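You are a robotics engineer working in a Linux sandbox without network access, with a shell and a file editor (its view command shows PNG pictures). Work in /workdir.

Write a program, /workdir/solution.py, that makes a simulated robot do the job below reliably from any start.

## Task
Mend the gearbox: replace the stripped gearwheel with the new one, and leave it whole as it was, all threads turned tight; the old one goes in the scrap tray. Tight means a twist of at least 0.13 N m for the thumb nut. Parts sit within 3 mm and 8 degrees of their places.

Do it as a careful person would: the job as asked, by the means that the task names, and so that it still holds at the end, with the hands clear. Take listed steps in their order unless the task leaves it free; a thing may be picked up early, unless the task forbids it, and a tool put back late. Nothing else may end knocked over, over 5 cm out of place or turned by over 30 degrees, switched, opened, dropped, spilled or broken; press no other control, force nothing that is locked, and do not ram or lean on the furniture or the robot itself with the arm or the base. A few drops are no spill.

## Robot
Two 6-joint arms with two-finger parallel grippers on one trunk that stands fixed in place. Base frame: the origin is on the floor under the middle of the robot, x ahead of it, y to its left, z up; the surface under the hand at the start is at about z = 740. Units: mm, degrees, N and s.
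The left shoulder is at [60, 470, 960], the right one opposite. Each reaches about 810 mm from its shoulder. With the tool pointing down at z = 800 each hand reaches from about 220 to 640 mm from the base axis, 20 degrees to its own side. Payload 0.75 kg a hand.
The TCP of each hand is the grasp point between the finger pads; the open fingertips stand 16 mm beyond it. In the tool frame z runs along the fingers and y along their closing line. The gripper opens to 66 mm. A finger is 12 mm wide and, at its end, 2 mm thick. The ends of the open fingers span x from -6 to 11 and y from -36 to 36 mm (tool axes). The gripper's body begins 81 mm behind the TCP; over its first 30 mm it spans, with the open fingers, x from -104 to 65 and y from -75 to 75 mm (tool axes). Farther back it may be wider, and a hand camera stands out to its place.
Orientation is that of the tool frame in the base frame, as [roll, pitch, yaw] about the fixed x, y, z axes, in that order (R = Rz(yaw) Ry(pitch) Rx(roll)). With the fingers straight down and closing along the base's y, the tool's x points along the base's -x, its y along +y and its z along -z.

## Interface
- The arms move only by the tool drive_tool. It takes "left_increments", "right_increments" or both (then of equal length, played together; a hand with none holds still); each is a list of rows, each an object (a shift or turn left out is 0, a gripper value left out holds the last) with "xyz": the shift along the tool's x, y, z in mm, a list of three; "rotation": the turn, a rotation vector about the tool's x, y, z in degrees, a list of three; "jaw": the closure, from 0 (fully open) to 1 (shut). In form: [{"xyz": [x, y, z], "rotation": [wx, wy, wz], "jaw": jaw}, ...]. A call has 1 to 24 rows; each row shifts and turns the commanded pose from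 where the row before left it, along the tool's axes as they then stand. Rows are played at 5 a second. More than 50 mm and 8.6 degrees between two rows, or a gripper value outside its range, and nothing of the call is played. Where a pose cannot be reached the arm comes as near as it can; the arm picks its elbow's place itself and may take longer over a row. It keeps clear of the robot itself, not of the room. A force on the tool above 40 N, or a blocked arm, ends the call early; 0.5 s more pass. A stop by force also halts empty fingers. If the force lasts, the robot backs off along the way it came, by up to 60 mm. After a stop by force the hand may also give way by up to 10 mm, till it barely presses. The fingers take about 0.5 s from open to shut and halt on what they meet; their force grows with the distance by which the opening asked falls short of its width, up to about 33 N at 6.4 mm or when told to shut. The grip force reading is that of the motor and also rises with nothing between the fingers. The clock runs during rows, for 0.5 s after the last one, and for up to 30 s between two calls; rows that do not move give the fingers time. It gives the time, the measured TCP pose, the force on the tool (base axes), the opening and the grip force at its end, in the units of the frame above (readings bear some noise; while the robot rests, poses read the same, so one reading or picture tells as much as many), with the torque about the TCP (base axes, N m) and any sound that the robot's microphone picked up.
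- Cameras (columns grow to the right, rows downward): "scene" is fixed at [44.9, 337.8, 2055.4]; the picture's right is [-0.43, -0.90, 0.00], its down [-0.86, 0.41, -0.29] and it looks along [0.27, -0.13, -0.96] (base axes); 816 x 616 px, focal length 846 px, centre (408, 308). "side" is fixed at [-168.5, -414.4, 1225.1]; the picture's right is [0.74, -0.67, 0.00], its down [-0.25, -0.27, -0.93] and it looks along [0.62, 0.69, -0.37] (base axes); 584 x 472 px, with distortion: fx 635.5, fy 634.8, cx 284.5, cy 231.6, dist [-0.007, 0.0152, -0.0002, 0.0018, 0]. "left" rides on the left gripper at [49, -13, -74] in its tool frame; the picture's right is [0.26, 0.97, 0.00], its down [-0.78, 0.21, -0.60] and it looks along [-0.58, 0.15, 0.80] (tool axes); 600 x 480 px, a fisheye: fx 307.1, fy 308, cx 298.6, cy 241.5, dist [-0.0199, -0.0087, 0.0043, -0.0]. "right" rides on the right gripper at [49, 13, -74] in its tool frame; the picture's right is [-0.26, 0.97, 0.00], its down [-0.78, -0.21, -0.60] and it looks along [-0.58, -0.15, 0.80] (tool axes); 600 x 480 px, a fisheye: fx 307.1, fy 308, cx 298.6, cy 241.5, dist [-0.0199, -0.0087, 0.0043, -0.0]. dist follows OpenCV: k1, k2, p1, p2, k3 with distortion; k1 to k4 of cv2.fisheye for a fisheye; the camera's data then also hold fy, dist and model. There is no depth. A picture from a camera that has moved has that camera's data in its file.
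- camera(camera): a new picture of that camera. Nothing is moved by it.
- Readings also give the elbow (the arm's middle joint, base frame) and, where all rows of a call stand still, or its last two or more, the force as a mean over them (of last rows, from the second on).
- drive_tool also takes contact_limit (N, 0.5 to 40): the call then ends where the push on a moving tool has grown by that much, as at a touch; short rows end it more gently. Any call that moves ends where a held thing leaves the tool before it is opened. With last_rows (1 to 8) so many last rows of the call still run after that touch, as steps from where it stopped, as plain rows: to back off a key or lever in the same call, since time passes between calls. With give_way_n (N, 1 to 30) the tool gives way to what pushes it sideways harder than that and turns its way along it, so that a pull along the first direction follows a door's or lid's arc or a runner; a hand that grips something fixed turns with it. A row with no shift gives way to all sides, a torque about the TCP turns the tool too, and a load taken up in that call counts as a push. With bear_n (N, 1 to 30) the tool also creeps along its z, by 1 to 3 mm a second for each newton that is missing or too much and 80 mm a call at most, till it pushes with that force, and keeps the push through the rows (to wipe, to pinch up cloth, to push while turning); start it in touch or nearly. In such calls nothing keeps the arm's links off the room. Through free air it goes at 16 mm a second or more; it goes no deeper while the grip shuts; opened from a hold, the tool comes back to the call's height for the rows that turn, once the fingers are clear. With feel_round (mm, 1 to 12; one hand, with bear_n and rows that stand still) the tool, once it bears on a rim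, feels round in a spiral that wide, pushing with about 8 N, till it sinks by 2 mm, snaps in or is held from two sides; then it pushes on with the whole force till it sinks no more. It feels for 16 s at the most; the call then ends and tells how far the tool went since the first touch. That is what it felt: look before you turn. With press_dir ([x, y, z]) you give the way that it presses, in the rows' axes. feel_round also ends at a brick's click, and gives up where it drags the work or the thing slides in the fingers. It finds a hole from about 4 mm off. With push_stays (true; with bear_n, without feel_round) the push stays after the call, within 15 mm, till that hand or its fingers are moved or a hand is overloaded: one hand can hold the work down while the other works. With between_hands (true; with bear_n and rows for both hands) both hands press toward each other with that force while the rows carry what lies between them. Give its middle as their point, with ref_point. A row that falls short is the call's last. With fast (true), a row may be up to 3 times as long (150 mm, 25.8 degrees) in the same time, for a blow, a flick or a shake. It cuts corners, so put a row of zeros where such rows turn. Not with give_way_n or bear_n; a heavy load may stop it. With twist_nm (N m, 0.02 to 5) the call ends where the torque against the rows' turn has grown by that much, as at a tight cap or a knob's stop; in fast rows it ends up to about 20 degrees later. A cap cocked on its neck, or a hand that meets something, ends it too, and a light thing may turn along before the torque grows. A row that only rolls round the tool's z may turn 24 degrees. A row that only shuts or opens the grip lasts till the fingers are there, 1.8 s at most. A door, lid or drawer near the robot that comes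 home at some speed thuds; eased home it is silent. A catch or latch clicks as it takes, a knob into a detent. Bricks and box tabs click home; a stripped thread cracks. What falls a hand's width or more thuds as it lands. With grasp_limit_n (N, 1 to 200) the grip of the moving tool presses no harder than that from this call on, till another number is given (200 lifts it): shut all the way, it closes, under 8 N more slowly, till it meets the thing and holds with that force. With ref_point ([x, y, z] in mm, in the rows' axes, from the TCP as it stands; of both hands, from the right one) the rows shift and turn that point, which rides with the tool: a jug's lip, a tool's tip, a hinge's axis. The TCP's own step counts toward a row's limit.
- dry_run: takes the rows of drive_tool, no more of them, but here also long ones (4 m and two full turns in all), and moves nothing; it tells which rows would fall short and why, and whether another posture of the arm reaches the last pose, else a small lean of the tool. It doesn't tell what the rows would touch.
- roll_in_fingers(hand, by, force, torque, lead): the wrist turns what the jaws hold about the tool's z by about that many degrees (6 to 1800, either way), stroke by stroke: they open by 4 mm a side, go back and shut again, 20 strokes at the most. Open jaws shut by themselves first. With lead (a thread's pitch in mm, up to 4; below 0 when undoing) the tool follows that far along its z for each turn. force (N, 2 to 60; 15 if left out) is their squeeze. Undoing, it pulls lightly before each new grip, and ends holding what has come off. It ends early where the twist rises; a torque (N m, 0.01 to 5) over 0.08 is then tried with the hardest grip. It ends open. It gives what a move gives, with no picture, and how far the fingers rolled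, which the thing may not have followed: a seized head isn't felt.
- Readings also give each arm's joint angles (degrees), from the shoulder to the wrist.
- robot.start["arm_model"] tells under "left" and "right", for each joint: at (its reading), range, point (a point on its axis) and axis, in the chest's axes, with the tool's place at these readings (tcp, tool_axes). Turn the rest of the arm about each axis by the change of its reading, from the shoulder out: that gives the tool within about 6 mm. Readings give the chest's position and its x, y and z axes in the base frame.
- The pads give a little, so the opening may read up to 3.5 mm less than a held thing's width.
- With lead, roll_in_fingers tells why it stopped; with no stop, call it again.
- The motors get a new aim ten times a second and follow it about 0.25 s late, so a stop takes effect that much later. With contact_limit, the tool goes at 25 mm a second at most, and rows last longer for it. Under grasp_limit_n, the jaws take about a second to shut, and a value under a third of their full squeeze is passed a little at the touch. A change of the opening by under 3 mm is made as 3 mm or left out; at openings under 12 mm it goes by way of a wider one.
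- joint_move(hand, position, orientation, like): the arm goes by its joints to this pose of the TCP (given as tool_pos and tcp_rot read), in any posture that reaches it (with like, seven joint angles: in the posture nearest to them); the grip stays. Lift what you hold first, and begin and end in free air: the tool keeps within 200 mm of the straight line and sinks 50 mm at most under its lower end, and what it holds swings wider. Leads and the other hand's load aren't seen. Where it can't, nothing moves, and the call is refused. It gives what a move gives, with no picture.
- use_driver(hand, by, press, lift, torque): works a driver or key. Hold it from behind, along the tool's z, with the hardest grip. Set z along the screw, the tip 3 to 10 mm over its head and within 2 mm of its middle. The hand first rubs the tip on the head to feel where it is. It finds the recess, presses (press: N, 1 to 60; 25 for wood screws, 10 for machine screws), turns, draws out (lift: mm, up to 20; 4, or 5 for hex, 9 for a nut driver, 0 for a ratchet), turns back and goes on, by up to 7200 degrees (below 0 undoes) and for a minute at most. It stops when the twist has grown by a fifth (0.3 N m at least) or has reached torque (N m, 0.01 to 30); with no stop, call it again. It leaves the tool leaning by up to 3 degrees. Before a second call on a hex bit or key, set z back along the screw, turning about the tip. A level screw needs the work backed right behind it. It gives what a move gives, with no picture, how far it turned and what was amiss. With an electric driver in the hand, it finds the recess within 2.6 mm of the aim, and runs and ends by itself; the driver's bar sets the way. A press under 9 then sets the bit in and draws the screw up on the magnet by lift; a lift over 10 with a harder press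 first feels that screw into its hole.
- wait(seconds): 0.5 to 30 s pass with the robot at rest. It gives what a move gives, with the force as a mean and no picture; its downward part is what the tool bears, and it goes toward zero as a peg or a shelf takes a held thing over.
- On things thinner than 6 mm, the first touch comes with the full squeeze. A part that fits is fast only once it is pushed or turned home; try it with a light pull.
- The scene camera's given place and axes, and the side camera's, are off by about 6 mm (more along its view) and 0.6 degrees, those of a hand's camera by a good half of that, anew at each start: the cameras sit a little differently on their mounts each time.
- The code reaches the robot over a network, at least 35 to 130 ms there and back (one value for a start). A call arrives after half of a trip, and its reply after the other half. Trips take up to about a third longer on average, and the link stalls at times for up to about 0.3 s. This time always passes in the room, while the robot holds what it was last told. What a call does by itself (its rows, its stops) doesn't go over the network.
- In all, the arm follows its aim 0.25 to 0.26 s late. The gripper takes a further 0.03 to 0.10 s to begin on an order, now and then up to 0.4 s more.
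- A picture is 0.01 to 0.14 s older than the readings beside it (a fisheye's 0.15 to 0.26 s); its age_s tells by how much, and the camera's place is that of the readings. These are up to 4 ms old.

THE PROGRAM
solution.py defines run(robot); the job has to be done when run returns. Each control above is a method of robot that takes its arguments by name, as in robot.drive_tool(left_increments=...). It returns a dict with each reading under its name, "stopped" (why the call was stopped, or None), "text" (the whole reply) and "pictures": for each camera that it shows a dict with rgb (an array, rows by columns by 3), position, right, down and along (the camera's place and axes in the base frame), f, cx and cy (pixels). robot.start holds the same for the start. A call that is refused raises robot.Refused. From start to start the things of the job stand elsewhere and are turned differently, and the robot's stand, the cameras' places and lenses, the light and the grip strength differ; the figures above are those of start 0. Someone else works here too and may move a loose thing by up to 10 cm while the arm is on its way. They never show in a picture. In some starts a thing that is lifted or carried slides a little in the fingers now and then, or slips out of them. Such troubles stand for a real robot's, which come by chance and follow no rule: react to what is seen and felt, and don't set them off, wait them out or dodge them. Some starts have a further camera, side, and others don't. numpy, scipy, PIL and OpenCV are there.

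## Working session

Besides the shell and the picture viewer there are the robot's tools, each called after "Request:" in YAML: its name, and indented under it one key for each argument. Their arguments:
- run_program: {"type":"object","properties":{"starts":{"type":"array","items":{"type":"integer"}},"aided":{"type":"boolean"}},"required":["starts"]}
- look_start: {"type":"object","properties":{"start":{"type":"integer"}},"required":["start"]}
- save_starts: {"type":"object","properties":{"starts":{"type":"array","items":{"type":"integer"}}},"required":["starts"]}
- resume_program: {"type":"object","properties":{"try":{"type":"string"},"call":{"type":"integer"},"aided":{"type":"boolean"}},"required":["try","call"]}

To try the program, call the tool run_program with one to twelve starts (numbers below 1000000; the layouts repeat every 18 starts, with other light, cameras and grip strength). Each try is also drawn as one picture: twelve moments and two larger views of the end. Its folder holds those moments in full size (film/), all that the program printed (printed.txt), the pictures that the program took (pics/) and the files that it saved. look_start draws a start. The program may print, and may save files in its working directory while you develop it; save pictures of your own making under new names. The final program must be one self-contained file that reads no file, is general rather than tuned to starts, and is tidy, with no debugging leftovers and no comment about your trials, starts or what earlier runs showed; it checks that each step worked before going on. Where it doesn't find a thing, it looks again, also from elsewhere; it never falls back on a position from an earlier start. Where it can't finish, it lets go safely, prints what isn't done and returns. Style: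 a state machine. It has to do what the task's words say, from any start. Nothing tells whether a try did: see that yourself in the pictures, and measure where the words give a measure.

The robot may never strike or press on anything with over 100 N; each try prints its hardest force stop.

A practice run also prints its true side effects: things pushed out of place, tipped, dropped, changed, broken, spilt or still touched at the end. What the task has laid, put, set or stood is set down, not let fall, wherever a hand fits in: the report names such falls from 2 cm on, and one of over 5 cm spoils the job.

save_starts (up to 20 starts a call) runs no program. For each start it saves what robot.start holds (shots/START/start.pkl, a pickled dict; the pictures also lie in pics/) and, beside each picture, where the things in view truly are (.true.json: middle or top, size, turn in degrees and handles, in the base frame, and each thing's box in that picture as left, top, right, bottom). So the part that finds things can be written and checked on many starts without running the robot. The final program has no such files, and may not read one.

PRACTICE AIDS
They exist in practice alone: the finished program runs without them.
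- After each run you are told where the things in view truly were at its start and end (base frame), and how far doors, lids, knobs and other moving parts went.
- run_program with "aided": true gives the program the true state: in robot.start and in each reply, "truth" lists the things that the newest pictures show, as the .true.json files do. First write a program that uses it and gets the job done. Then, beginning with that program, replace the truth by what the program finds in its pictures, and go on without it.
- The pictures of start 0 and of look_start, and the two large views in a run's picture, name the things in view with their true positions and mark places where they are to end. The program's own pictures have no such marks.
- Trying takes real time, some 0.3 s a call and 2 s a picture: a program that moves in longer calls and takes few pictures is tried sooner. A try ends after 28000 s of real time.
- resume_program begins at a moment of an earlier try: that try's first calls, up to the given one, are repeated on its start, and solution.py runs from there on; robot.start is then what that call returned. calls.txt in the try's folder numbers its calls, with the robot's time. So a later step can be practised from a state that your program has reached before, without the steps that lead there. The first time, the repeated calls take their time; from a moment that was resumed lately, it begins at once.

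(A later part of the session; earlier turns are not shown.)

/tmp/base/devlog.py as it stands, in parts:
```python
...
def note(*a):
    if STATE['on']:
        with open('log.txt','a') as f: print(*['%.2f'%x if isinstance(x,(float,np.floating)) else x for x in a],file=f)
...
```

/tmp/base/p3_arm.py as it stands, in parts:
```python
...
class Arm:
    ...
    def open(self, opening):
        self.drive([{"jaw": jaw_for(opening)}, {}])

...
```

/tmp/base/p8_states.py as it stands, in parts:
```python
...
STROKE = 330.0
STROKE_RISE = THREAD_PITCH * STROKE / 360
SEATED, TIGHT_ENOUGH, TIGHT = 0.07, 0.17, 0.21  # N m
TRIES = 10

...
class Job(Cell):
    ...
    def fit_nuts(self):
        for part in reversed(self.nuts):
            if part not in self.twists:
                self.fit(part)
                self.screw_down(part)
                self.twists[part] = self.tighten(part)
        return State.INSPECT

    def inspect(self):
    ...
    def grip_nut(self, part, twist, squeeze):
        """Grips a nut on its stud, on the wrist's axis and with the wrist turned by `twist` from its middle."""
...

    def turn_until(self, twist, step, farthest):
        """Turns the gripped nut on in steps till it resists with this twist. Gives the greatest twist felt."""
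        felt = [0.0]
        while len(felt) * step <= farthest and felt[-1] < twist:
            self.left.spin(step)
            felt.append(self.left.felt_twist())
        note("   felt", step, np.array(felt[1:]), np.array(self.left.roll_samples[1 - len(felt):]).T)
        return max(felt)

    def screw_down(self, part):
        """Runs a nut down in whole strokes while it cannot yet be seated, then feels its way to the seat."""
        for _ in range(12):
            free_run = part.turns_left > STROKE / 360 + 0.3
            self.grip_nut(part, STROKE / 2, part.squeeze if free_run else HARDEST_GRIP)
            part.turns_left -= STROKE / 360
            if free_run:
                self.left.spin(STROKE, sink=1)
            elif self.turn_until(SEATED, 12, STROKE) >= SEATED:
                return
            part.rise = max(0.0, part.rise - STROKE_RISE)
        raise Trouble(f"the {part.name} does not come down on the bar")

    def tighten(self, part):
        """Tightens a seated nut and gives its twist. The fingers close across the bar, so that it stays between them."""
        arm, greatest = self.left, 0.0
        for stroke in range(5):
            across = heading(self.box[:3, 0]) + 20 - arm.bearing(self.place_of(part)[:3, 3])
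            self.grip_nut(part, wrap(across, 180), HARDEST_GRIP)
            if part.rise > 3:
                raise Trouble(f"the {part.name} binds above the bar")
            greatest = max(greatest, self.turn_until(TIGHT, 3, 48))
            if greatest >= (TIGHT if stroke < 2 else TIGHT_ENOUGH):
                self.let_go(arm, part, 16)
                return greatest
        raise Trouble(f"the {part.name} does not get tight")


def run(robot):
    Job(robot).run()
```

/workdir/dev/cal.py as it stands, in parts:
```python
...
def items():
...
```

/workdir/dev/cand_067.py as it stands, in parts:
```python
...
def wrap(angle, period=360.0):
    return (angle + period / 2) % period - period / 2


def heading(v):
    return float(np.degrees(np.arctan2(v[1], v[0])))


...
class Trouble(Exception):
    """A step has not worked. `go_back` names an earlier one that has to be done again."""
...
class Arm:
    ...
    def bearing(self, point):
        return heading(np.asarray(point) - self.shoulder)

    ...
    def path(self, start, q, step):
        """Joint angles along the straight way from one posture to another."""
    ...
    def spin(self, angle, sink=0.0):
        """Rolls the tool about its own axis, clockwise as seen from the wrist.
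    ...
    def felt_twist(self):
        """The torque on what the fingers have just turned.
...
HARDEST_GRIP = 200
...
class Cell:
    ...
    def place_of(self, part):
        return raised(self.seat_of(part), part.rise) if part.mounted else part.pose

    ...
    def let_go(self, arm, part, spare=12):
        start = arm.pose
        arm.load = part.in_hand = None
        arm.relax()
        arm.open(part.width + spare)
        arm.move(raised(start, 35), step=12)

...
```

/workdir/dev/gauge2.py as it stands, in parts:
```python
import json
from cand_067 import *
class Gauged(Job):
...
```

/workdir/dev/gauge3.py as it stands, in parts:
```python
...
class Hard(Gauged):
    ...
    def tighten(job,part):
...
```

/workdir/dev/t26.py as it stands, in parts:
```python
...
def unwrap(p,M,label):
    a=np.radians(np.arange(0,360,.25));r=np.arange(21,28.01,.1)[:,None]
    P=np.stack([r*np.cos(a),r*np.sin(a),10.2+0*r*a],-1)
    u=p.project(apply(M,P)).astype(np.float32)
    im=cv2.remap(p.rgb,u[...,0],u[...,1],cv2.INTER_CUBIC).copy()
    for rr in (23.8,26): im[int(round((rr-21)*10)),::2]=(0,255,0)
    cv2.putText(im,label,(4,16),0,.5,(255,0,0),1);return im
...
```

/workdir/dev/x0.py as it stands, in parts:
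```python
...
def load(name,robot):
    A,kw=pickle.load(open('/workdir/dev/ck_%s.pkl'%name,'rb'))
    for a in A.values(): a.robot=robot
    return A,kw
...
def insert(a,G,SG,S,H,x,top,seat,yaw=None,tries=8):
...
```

View /tmp/a.png

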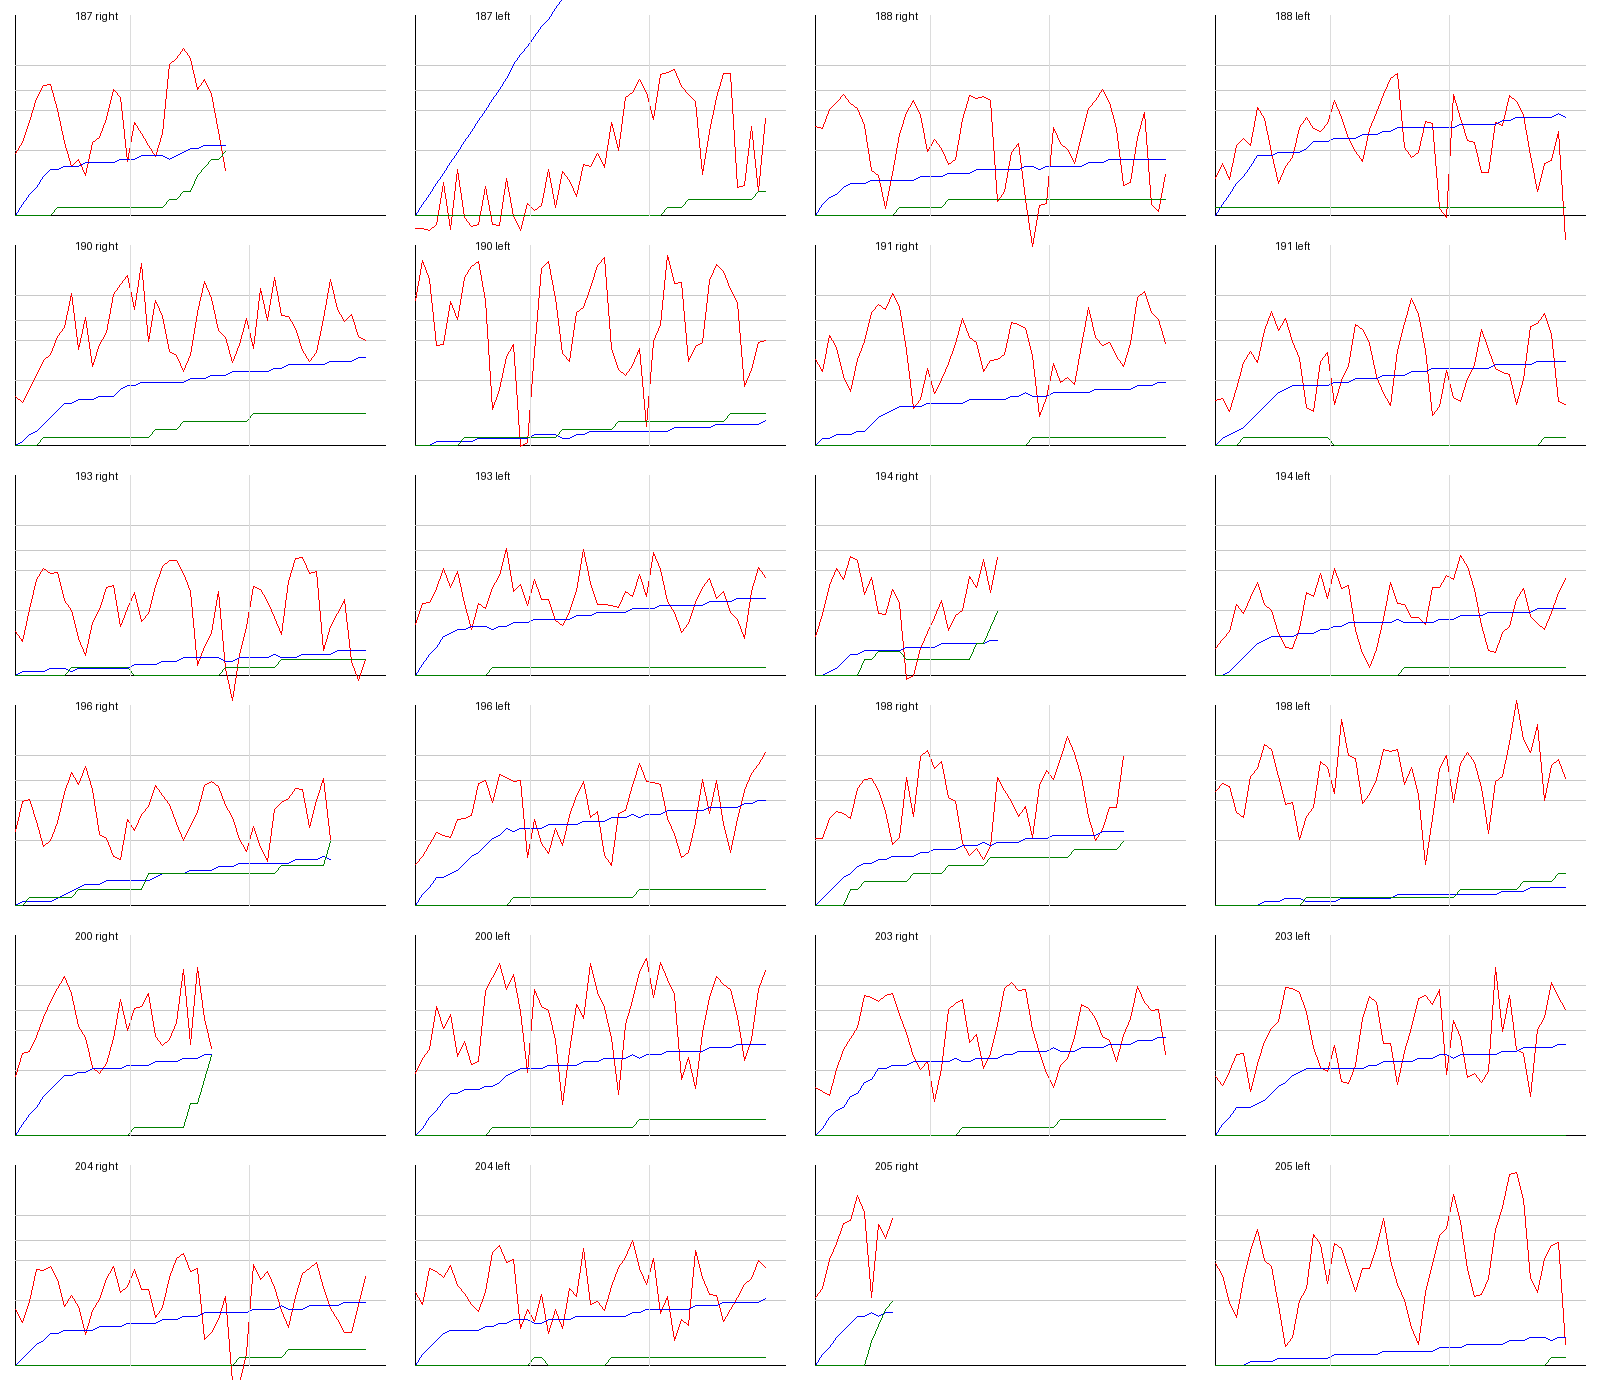

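View /tmp/b.png

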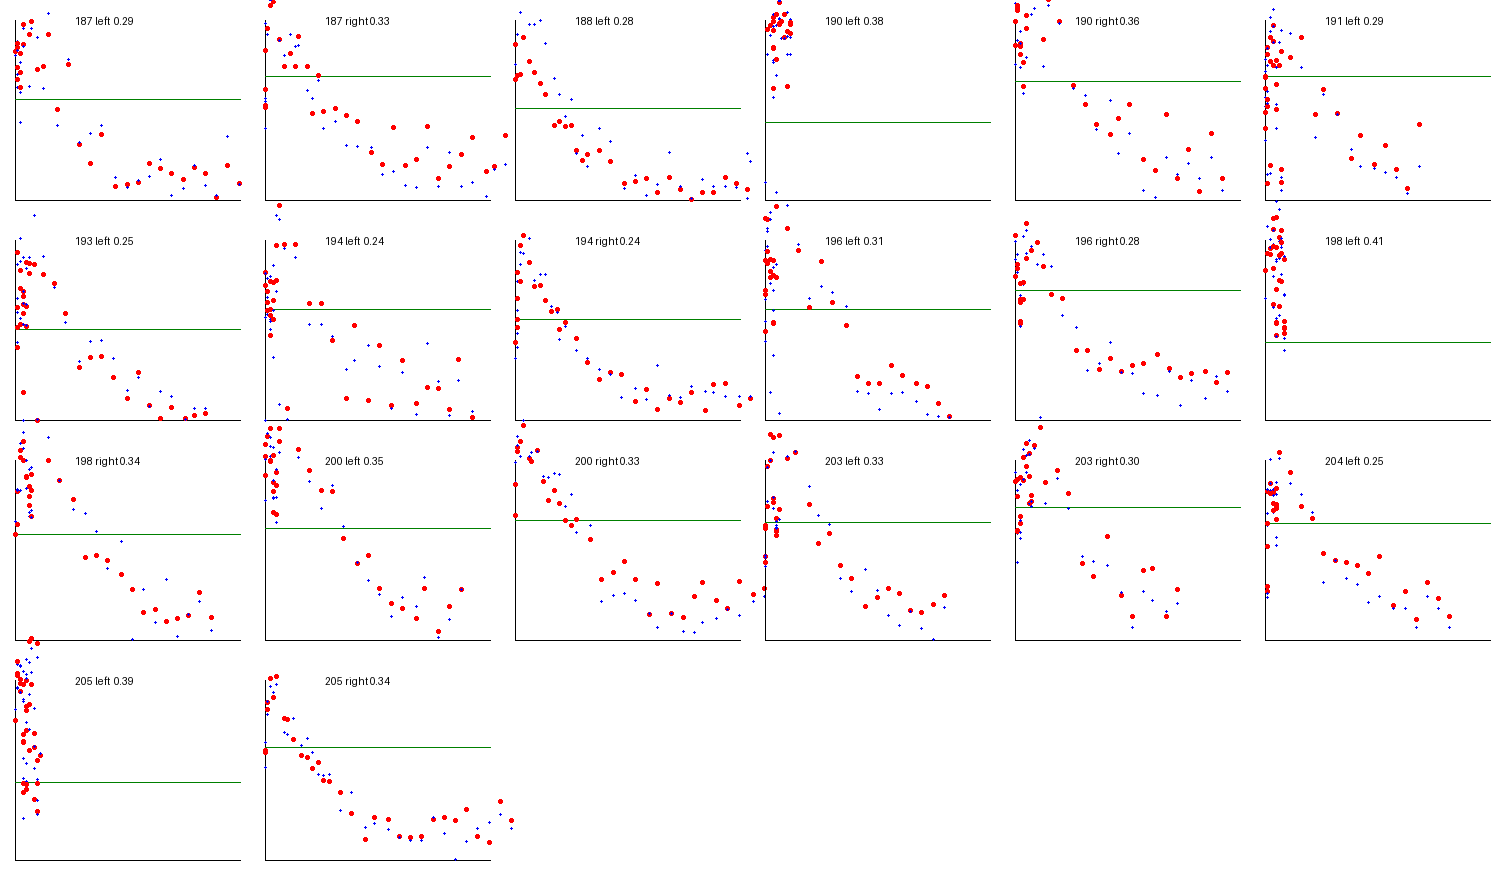

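```bash
cd /workdir; cat > dev/t49.py <<'EOF'
import json,glob,sys,numpy as np
rows=[]
for f in sorted(glob.glob('/workdir/runs/074_*/tighten.json')):
    s=f[-16:-13]
    for r in json.load(open(f)):
        if (s,r['name'][:4]) in (('190','left'),('198','left'),('205','left'),('193','righ')): continue
        L=np.array(r['log']);a=-np.degrees(np.unwrap(np.radians(np.nan_to_num(L[:,4]-L[0,4]))));rows.append((s+r['name'][:1],L[:,1],a,-np.nan_to_num(L[:,5])))
def first(f,t,n=1):
    i=np.nonzero(f>=t)[0];return i[n-1] if len(i)>=n else len(f)-1
rules={'now':lambda f:first(f,.21)}
for n in(2,4,6,9,12): rules['+%d steps'%n]=lambda f,n=n:min(len(f)-1,first(f,.21)+n)
for t,n in((.19,3),(.19,4),(.19,6),(.2,4),(.2,5),(.21,3),(.21,4),(.21,5),(.18,6),(.18,8),(.24,1),(.26,1)): rules['%dx>=%.2f'%(n,t)]=lambda f,t=t,n=n:first(f,t,n)
print(' '*12,' '.join(r[0] for r in rows))
for k,g in rules.items():
    I=[g(f) for _,f,_,_ in rows];gain=np.array([a[i]-a[first(f,.21)] for (_,f,a,_),i in zip(rows,I)]);sp=np.array([b[i] for (_,_,_,b),i in zip(rows,I)])
    print('%-12s'%k,' '.join('%4.0f'%x for x in gain),'| mean %.1f  spin max %.0f  steps %.0f max %d'%(gain.mean(),sp.max(),np.mean(I),max(I)))
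print('%-12s'%'to end',' '.join('%4.0f'%(a[-1]-a[first(f,.21)]) for _,f,a,_ in rows))
EOF
python dev/t49.py; sed -n '/    def open/,/^    def [a-z]/p;/    def drive/,/^    def [a-z]/p' dev/p3_arm.py
awk '$2>780' runs/074_start205/calls.txt | awk '{printf "%s:%s:%s ", $1,$2,substr($4,1,1)} END{print ""}' | fold -w 220 | head -24
```

```text
             187r 187l 188r 188l 190r 191r 191l 193l 194r 194l 196r 196l 198r 200r 200l 203r 203l 204r 204l 205r
now             0    0    0    0    0    0    0    0    0    0    0    0    0    0    0    0    0    0    0    0 | mean 0.0  spin max 2  steps 8 max 30
+2 steps        5    5    3    0    2    1    4    2    4    1    0    4    1    4    5    4    3    1    1    5 | mean 2.8  spin max 3  steps 10 max 32
+4 steps        6    7    4    1    3    2    6    3    5    1    1    7    2    6    6    7    6    2    2    9 | mean 4.3  spin max 3  steps 12 max 34
+6 steps        6    8    5    1    4    4    6    3    5    1    3    7    3    7    6    8    7    2    1   10 | mean 4.8  spin max 3  steps 14 max 36
+9 steps        7   10    5    4    6    8    6    3    5    2    5    7    4    8    8    9    7    2    2   10 | mean 5.9  spin max 8  steps 17 max 39
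+12 steps       8   11    5    5    8    9    7    4    6    1    6    8    5    9   12    9    7    3    3   10 | mean 6.8  spin max 8  steps 20 max 42
3x>=0.19        5    5    3    2    2    2    4    3    4    2    2    4    1    2    5    3    3   -2    0    5 | mean 2.8  spin max 3  steps 10 max 33
4x>=0.19        5    6    4    5    3    4    5    3    4    2    3    5    2    4    7    4    5   -1    1    7 | mean 3.9  spin max 3  steps 12 max 34
6x>=0.19        7    7    5    6    4    7    8    6    7    3    5    6    4    6    8    7    7    1    2    9 | mean 5.8  spin max 4  steps 17 max 36
4x>=0.20        5    6    4    7    3    6    5    6    7    3    3    5    2    6    7    7    5    4    2    7 | mean 5.0  spin max 4  steps 15 max 43
5x>=0.20        7    7    4    7    4    7    6    8    8    5    4    7    3    6    7    7    6    5    3    9 | mean 6.0  spin max 8  steps 19 max 50
3x>=0.21        5    5    3    7    2    6    4    6    4    3    3    5    1    4    5    4    3    5    2    5 | mean 4.1  spin max 3  steps 14 max 50
4x>=0.21        5    6    4    7    3    7    5    8    7    5    4    7    2    6    7    7    5    5    3    7 | mean 5.5  spin max 4  steps 18 max 50
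5x>=0.21        7    7    4    8    4    8    8    9    8    5    5    6    3    6    7    7    6    5    3    9 | mean 6.2  spin max 8  steps 20 max 50
6x>=0.18        7    7    5    5    3    7    6    5    7    2    5    6    2    6    7    7    6    0    1    9 | mean 5.2  spin max 3  steps 15 max 34
8x>=0.18        8    8    6    7    4    9    8    6    8    3    6    8    3    7   10    8    7    1    3   10 | mean 6.5  spin max 8  steps 20 max 36
1x>=0.24        3    3    3    7    2    4    2    3    8    5    3    0    1    2    0    3    3    5    4    3 | mean 3.2  spin max 8  steps 15 max 50
1x>=0.26        5    5   11    7    2    4    2   11    8    5    3    5    4    2    7    3    3    5    8    5 | mean 5.2  spin max 8  steps 22 max 50
to end         12   12   11   11   15   16   13   11    8    5   12   15   10   12   19   16   14    5    8   10
    def drive(self, rows, **options):
        for first in range(0, len(rows), 24):
            part = rows[first:first + 24]
            self.take(self.robot.drive_tool(**{self.side + "_increments": part}, **options))
            for row in part:
                self.aim = self.aim @ row_step(row)
            stopped = self.reply["stopped"]
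            if stopped:
                self.sync()
                raise Trouble(f"the {self.side} arm was stopped: {stopped}")

    def command(self, q, way):
    def open(self, opening):
        self.drive([{"jaw": jaw_for(opening)}, {}])

    def shut(self, force):
453:782.0:d 454:782.9:d 455:784.1:d 456:788.2:d 457:788.3:c 458:790.4:d 459:792.3:d 460:796.5:d 461:797.4:d 462:798.6:d 463:802.7:d 464:802.8:c 465:804.9:d 466:806.4:d 467:808.4:d 468:812.7:d 469:813.5:d 470:814.8:d 471:
818.9:d 472:819.0:c 473:821.2:d 474:823.0:d 475:827.3:d 476:828.1:d 477:829.4:d 478:833.5:d 479:833.6:c 480:835.7:d 481:837.4:d 482:838.9:d 483:840.5:d 484:842.4:d 485:846.7:d 486:847.5:d 487:848.8:d 488:852.8:d 489:853.
0:c 490:855.1:d 491:856.3:d 492:857.4:d 493:858.4:d 494:859.5:d 495:860.6:d 496:861.7:d 497:862.7:d 498:863.8:d 499:864.8:d 500:865.9:d 501:866.9:d 502:868.0:d 503:869.0:d 504:870.1:d 505:871.2:d 506:872.2:d 507:873.3:d 
508:874.3:d 509:875.2:d 510:876.4:d 511:877.7:d 512:877.8:c 513:879.9:d 514:881.1:d 515:881.3:c 516:882.4:d 517:882.5:c 518:883.6:d 519:883.7:c 520:884.8:d 521:884.9:c 522:886.0:d 523:886.1:c 524:887.2:d 525:887.4:c 526:
888.4:d 527:888.6:c 528:889.6:d 529:889.8:c 530:890.8:d 531:891.0:c 532:892.0:d 533:892.2:c 534:893.2:d 535:893.4:c 536:894.5:d 537:894.6:c 538:895.7:d 539:895.8:c 540:896.9:d 541:897.0:c 542:898.1:d 543:898.3:c 544:899.
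3:d 545:899.5:c 546:900.5:d 547:900.7:c 548:901.8:d 549:901.9:c 550:902.8:d 551:904.1:d 552:905.5:d 553:905.7:c 554:907.7:d 555:909.0:d 556:910.0:d 557:910.2:c 558:911.2:d 559:911.4:c 560:912.5:d 561:912.6:c 562:913.8:d 
563:913.9:c 564:915.0:d 565:915.1:c 566:916.2:d 567:916.3:c 568:917.4:d 569:917.5:c 570:918.6:d 571:918.8:c 572:919.8:d 573:920.0:c 574:921.0:d 575:921.2:c 576:922.3:d 577:922.4:c 578:923.5:d 579:923.6:c 580:924.7:d 581:
924.9:c 582:925.9:d 583:926.1:c 584:927.1:d 585:927.3:c 586:928.4:d 587:928.5:c 588:929.6:d 589:929.7:c 590:931.5:d 591:932.4:j 592:933.2:d 593:934.5:d 594:935.3:d 595:936.4:d 596:939.2:d 597:939.4:c 598:945.7:d 599:947.
1:d 600:948.6:d 601:948.8:c 602:951.4:d 603:951.5:c 604:953.2:d 605:954.3:d 606:955.2:d 607:956.2:d 608:958.7:d 609:958.8:c 610:960.5:d 611:960.7:c 612:961.7:d 613:961.9:c 614:963.0:d 615:963.1:c 616:964.2:d 617:964.3:c 
618:965.5:d 619:965.7:c 620:966.8:d 621:966.9:c 622:968.0:d 623:968.1:c 624:969.2:d 625:969.3:c 626:970.4:d 627:970.5:c 628:971.6:d 629:971.8:c 630:972.8:d 631:973.0:c 632:974.0:d 633:974.2:c 634:975.3:d 635:975.4:c 636:
976.5:d 637:976.6:c 638:977.7:d 639:977.8:c 640:978.9:d 641:979.0:c 642:980.1:d 643:980.2:c 644:981.3:d 645:981.5:c 646:983.3:d 647:984.1:j 648:985.0:d 649:986.2:d 650:987.1:d 651:988.1:d 652:991.0:d 653:991.1:c 654:997.
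5:d 655:999.0:d 656:1000.5:d 657:1000.7:c 658:1003.4:d 659:1003.5:c 660:1005.1:d 661:1006.2:d 662:1007.1:d 663:1008.4:d 664:1010.9:d 665:1011.0:c 666:1012.9:d 667:1014.2:d 668:1014.4:c 669:1015.4:d 670:1015.6:c 671:1016.
6:d 672:1016.8:c 673:1017.9:d 674:1018.0:c 675:1019.1:d 676:1019.2:c 677:1020.3:d 678:1020.4:c 679:1021.5:d 680:1021.6:c 681:1022.7:d 682:1022.9:c 683:1024.0:d 684:1024.1:c 685:1025.2:d 686:1025.3:c 687:1026.4:d 688:1026
.5:c 689:1027.6:d 690:1027.8:c 691:1028.8:d 692:1029.0:c 693:1030.0:d 694:1030.2:c 695:1031.2:d 696:1031.4:c 697:1032.7:d 698:1032.8:c 699:1033.8:d 700:1034.0:c 701:1035.1:d 702:1035.2:c 703:1036.1:d 704:1037.4:d 705:103
8.8:d 706:1039.0:c 707:1041.0:d 708:1042.3:d 709:1043.3:d 710:1043.5:c 711:1044.6:d 712:1044.7:c 713:1045.8:d 714:1045.9:c 715:1047.0:d 716:1047.2:c 717:1048.2:d 718:1048.4:c 719:1049.4:d 720:1049.6:c 721:1050.7:d 722:10
50.8:c 723:1051.9:d 724:1052.0:c 725:1053.1:d 726:1053.2:c 727:1054.3:d 728:1054.5:c 729:1055.5:d 730:1055.7:c 731:1056.8:d 732:1056.9:c 733:1058.0:d 734:1058.1:c 735:1059.2:d 736:1059.4:c 737:1060.5:d 738:1060.6:c 739:1
061.7:d 740:1061.8:c 741:1062.8:d 742:1063.0:c 743:1063.9:d 744:1065.3:d 745:1066.8:d 746:1066.9:c 747:1069.0:d 748:1070.3:d 749:1071.3:d 750:1071.5:c 751:1072.6:d 752:1072.7:c 753:1073.8:d 754:1073.9:c 755:1075.0:d 756:
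1075.2:c 757:1076.2:d 758:1076.4:c 759:1077.4:d 760:1077.6:c 761:1078.7:d 762:1078.8:c 763:1079.9:d 764:1080.0:c 765:1081.1:d 766:1081.2:c 767:1082.3:d 768:1082.4:c 769:1083.5:d 770:1083.6:c 771:1084.7:d 772:1084.9:c 773
:1085.9:d 774:1086.1:c 775:1087.1:d 776:1087.3:c 777:1088.3:d 778:1088.5:c 779:1089.5:d 780:1089.7:c 781:1090.8:d 782:1090.9:c 783:1092.0:d 784:1093.4:d 785:1095.5:d 786:1098.4:d 787:1098.5:c 788:1101.4:d 789:1101.5:c 79
0:1104.5:d 791:1104.6:c 792:1107.1:d 793:1107.3:c 794:1108.2:c 795:1109.7:d 796:1109.8:c 797:1113.5:d 798:1114.9:d 799:1115.1:c 800:1117.8:d 801:1117.9:c 802:1119.6:d 803:1120.7:d 804:1120.8:c 805:1121.9:d 806:1122.0:c 8
07:1123.1:d 808:1123.2:c 809:1124.3:d 810:1124.4:c 811:1125.5:d 812:1125.7:c 813:1126.7:d 814:1126.9:c 815:1127.9:d 816:1128.1:c 817:1129.1:d 818:1129.3:c 819:1130.3:d 820:1130.5:c 821:1131.6:d 822:1131.7:c 823:1132.8:d 
824:1133.0:c 825:1134.0:d 826:1134.2:c 827:1135.3:d 828:1135.4:c 829:1136.5:d 830:1136.6:c 831:1137.7:d 832:1137.8:c 833:1138.9:d 834:1139.0:c 835:1140.3:d 836:1140.5:c 837:1141.5:d 838:1141.7:c 839:1142.7:d 840:1142.9:c
 841:1143.9:d 842:1144.1:c 843:1145.2:d 844:1145.3:c 845:1146.4:d 846:1146.5:c 847:1147.6:d 848:1147.8:c 849:1148.8:d 850:1149.0:c 851:1150.1:d 852:1150.2:c 853:1151.3:d 854:1151.4:c 855:1152.5:d 856:1152.6:c 857:1153.7:
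d 858:1153.9:c 859:1154.9:d 860:1155.1:c 861:1156.2:d 862:1156.4:c 863:1157.5:d 864:1157.6:c 865:1158.7:d 866:1158.8:c 867:1159.7:d 868:1160.9:d 869:1163.0:d 870:1166.3:d 871:1166.5:c 872:1167.4:c 873:1168.9:d 874:1169.0
```

```bash
cd /workdir/dev; python - <<'EOF'
s=open('p8_states.py').read()
def rep(a,b):
    global s
    assert s.count(a)==1,a
    s=s.replace(a,b)
rep('''SEATED, TIGHT_ENOUGH, TIGHT = 0.07, 0.17, 0.21  # N m
''','''SEATED = 0.07  # N m
TIGHT = ((0.21, 4), (0.17, 14))  # a nut is tight once it has resisted with either twist (N m) so many times
''')
rep('''                self.screw_down(part)
                self.twists[part] = self.tighten(part)
''','''                self.screw_down(part)
                self.twists[part] = self.tighten(part)
                self.let_go(self.left, part, 16)
''')
a=s.index('    def turn_until(');b=s.index('    def screw_down(')
s=s[:a]+'''    def turn_in_steps(self, step, farthest):
        """Turns the gripped nut on, and yields the twist that is felt after each step."""
        for _ in range(int(farthest / step)):
            self.left.spin(step)
            yield self.left.felt_twist()

'''+s[b:]
rep('''            elif self.turn_until(SEATED, 12, STROKE) >= SEATED:
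''','''            elif any(twist >= SEATED for twist in self.turn_in_steps(12, STROKE)):
''')
a=s.index('    def tighten(');b=s.index('\n\ndef run(robot)')
s=s[:a]+'''    def tighten(self, part):
        """Tightens a seated nut and gives its twist. The fingers close across the bar, so that it stays between them."""
        felt = []
        for _ in range(6):
            across = heading(self.box[:3, 0]) + 20 - self.left.bearing(self.place_of(part)[:3, 3])
            self.grip_nut(part, wrap(across, 180), HARDEST_GRIP)
            if part.rise > 3:
                raise Trouble(f"the {part.name} binds above the bar")
            for twist in self.turn_in_steps(3, 48):
                felt.append(twist)
                if any(np.sum(np.array(felt) >= least) >= times for least, times in TIGHT):
                    note("   felt", np.array(felt))
                    return np.mean(sorted(felt)[-4:])
        raise Trouble(f"the {part.name} does not get tight")
'''+s[b:]
open('p8_states.py','w').write(s)
EOF
diff old/v067/p8_states.py p8_states.py; python build.py; cp ../solution.py cand_075.py; diff cand_067.py cand_075.py | wc -l
python - <<'EOF'
s=open('/workdir/dev/t49.py').read()
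s=s.replace("print(' '*12","for m in(10,12,14,16): rules['4x.21|%dx.17'%m]=lambda f,m=m:min(first(f,.21,4),first(f,.17,m))\nprint(' '*12")
exec(s)
EOF
sed -i 's/from cand_067/from cand_075/' gauge2.py
cat > ../solution.py <<'EOF'
import sys;sys.path.insert(0,'/workdir/dev')
import gauge2
def run(robot): gauge2.Gauged(robot).run()
EOF
python -c "import gauge2"
```

```text
6c6,7
< SEATED, TIGHT_ENOUGH, TIGHT = 0.07, 0.17, 0.21  # N m
---
> SEATED = 0.07  # N m
> TIGHT = ((0.21, 4), (0.17, 14))  # a nut is tight once it has resisted with either twist (N m) so many times
150a152
>                 self.let_go(self.left, part, 16)
346,349c348,350
<     def turn_until(self, twist, step, farthest):
<         """Turns the gripped nut on in steps till it resists with this twist. Gives the greatest twist felt."""
<         felt = [0.0]
<         while len(felt) * step <= farthest and felt[-1] < twist:
---
>     def turn_in_steps(self, step, farthest):
>         """Turns the gripped nut on, and yields the twist that is felt after each step."""
>         for _ in range(int(farthest / step)):
351,353c352
<             felt.append(self.left.felt_twist())
<         note("   felt", step, np.array(felt[1:]), np.array(self.left.roll_samples[1 - len(felt):]).T)
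<         return max(felt)
---
>             yield self.left.felt_twist()
363c362
<             elif self.turn_until(SEATED, 12, STROKE) >= SEATED:
---
>             elif any(twist >= SEATED for twist in self.turn_in_steps(12, STROKE)):
370,372c369,371
<         arm, greatest = self.left, 0.0
<         for stroke in range(5):
<             across = heading(self.box[:3, 0]) + 20 - arm.bearing(self.place_of(part)[:3, 3])
---
>         felt = []
>         for _ in range(6):
>             across = heading(self.box[:3, 0]) + 20 - self.left.bearing(self.place_of(part)[:3, 3])
376,379c375,379
<             greatest = max(greatest, self.turn_until(TIGHT, 3, 48))
<             if greatest >= (TIGHT if stroke < 2 else TIGHT_ENOUGH):
<                 self.let_go(arm, part, 16)
<                 return greatest
---
>             for twist in self.turn_in_steps(3, 48):
>                 felt.append(twist)
>                 if any(np.sum(np.array(felt) >= least) >= times for least, times in TIGHT):
>                     note("   felt", np.array(felt))
>                     return np.mean(sorted(felt)[-4:])
/workdir/solution.py 2114 lines
43
             187r 187l 188r 188l 190r 191r 191l 193l 194r 194l 196r 196l 198r 200r 200l 203r 203l 204r 204l 205r
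now             0    0    0    0    0    0    0    0    0    0    0    0    0    0    0    0    0    0    0    0 | mean 0.0  spin max 2  steps 8 max 30
+2 steps        5    5    3    0    2    1    4    2    4    1    0    4    1    4    5    4    3    1    1    5 | mean 2.8  spin max 3  steps 10 max 32
+4 steps        6    7    4    1    3    2    6    3    5    1    1    7    2    6    6    7    6    2    2    9 | mean 4.3  spin max 3  steps 12 max 34
+6 steps        6    8    5    1    4    4    6    3    5    1    3    7    3    7    6    8    7    2    1   10 | mean 4.8  spin max 3  steps 14 max 36
+9 steps        7   10    5    4    6    8    6    3    5    2    5    7    4    8    8    9    7    2    2   10 | mean 5.9  spin max 8  steps 17 max 39
+12 steps       8   11    5    5    8    9    7    4    6    1    6    8    5    9   12    9    7    3    3   10 | mean 6.8  spin max 8  steps 20 max 42
3x>=0.19        5    5    3    2    2    2    4    3    4    2    2    4    1    2    5    3    3   -2    0    5 | mean 2.8  spin max 3  steps 10 max 33
4x>=0.19        5    6    4    5    3    4    5    3    4    2    3    5    2    4    7    4    5   -1    1    7 | mean 3.9  spin max 3  steps 12 max 34
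6x>=0.19        7    7    5    6    4    7    8    6    7    3    5    6    4    6    8    7    7    1    2    9 | mean 5.8  spin max 4  steps 17 max 36
4x>=0.20        5    6    4    7    3    6    5    6    7    3    3    5    2    6    7    7    5    4    2    7 | mean 5.0  spin max 4  steps 15 max 43
5x>=0.20        7    7    4    7    4    7    6    8    8    5    4    7    3    6    7    7    6    5    3    9 | mean 6.0  spin max 8  steps 19 max 50
3x>=0.21        5    5    3    7    2    6    4    6    4    3    3    5    1    4    5    4    3    5    2    5 | mean 4.1  spin max 3  steps 14 max 50
4x>=0.21        5    6    4    7    3    7    5    8    7    5    4    7    2    6    7    7    5    5    3    7 | mean 5.5  spin max 4  steps 18 max 50
5x>=0.21        7    7    4    8    4    8    8    9    8    5    5    6    3    6    7    7    6    5    3    9 | mean 6.2  spin max 8  steps 20 max 50
6x>=0.18        7    7    5    5    3    7    6    5    7    2    5    6    2    6    7    7    6    0    1    9 | mean 5.2  spin max 3  steps 15 max 34
8x>=0.18        8    8    6    7    4    9    8    6    8    3    6    8    3    7   10    8    7    1    3   10 | mean 6.5  spin max 8  steps 20 max 36
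1x>=0.24        3    3    3    7    2    4    2    3    8    5    3    0    1    2    0    3    3    5    4    3 | mean 3.2  spin max 8  steps 15 max 50
1x>=0.26        5    5   11    7    2    4    2   11    8    5    3    5    4    2    7    3    3    5    8    5 | mean 5.2  spin max 8  steps 22 max 50
4x.21|10x.17    5    6    4    6    3    7    5    6    7    2    4    7    2    6    7    7    5    1    3    7 | mean 5.0  spin max 4  steps 15 max 34
4x.21|12x.17    5    6    4    7    3    7    5    8    7    3    4    7    2    6    7    7    5    1    3    7 | mean 5.2  spin max 4  steps 16 max 36
4x.21|14x.17    5    6    4    7    3    7    5    8    7    4    4    7    2    6    7    7    5    3    3    7 | mean 5.3  spin max 4  steps 17 max 44
4x.21|16x.17    5    6    4    7    3    7    5    8    7    5    4    7    2    6    7    7    5    3    3    7 | mean 5.4  spin max 4  steps 17 max 50
to end         12   12   11   11   15   16   13   11    8    5   12   15   10   12   19   16   14    5    8   10
```

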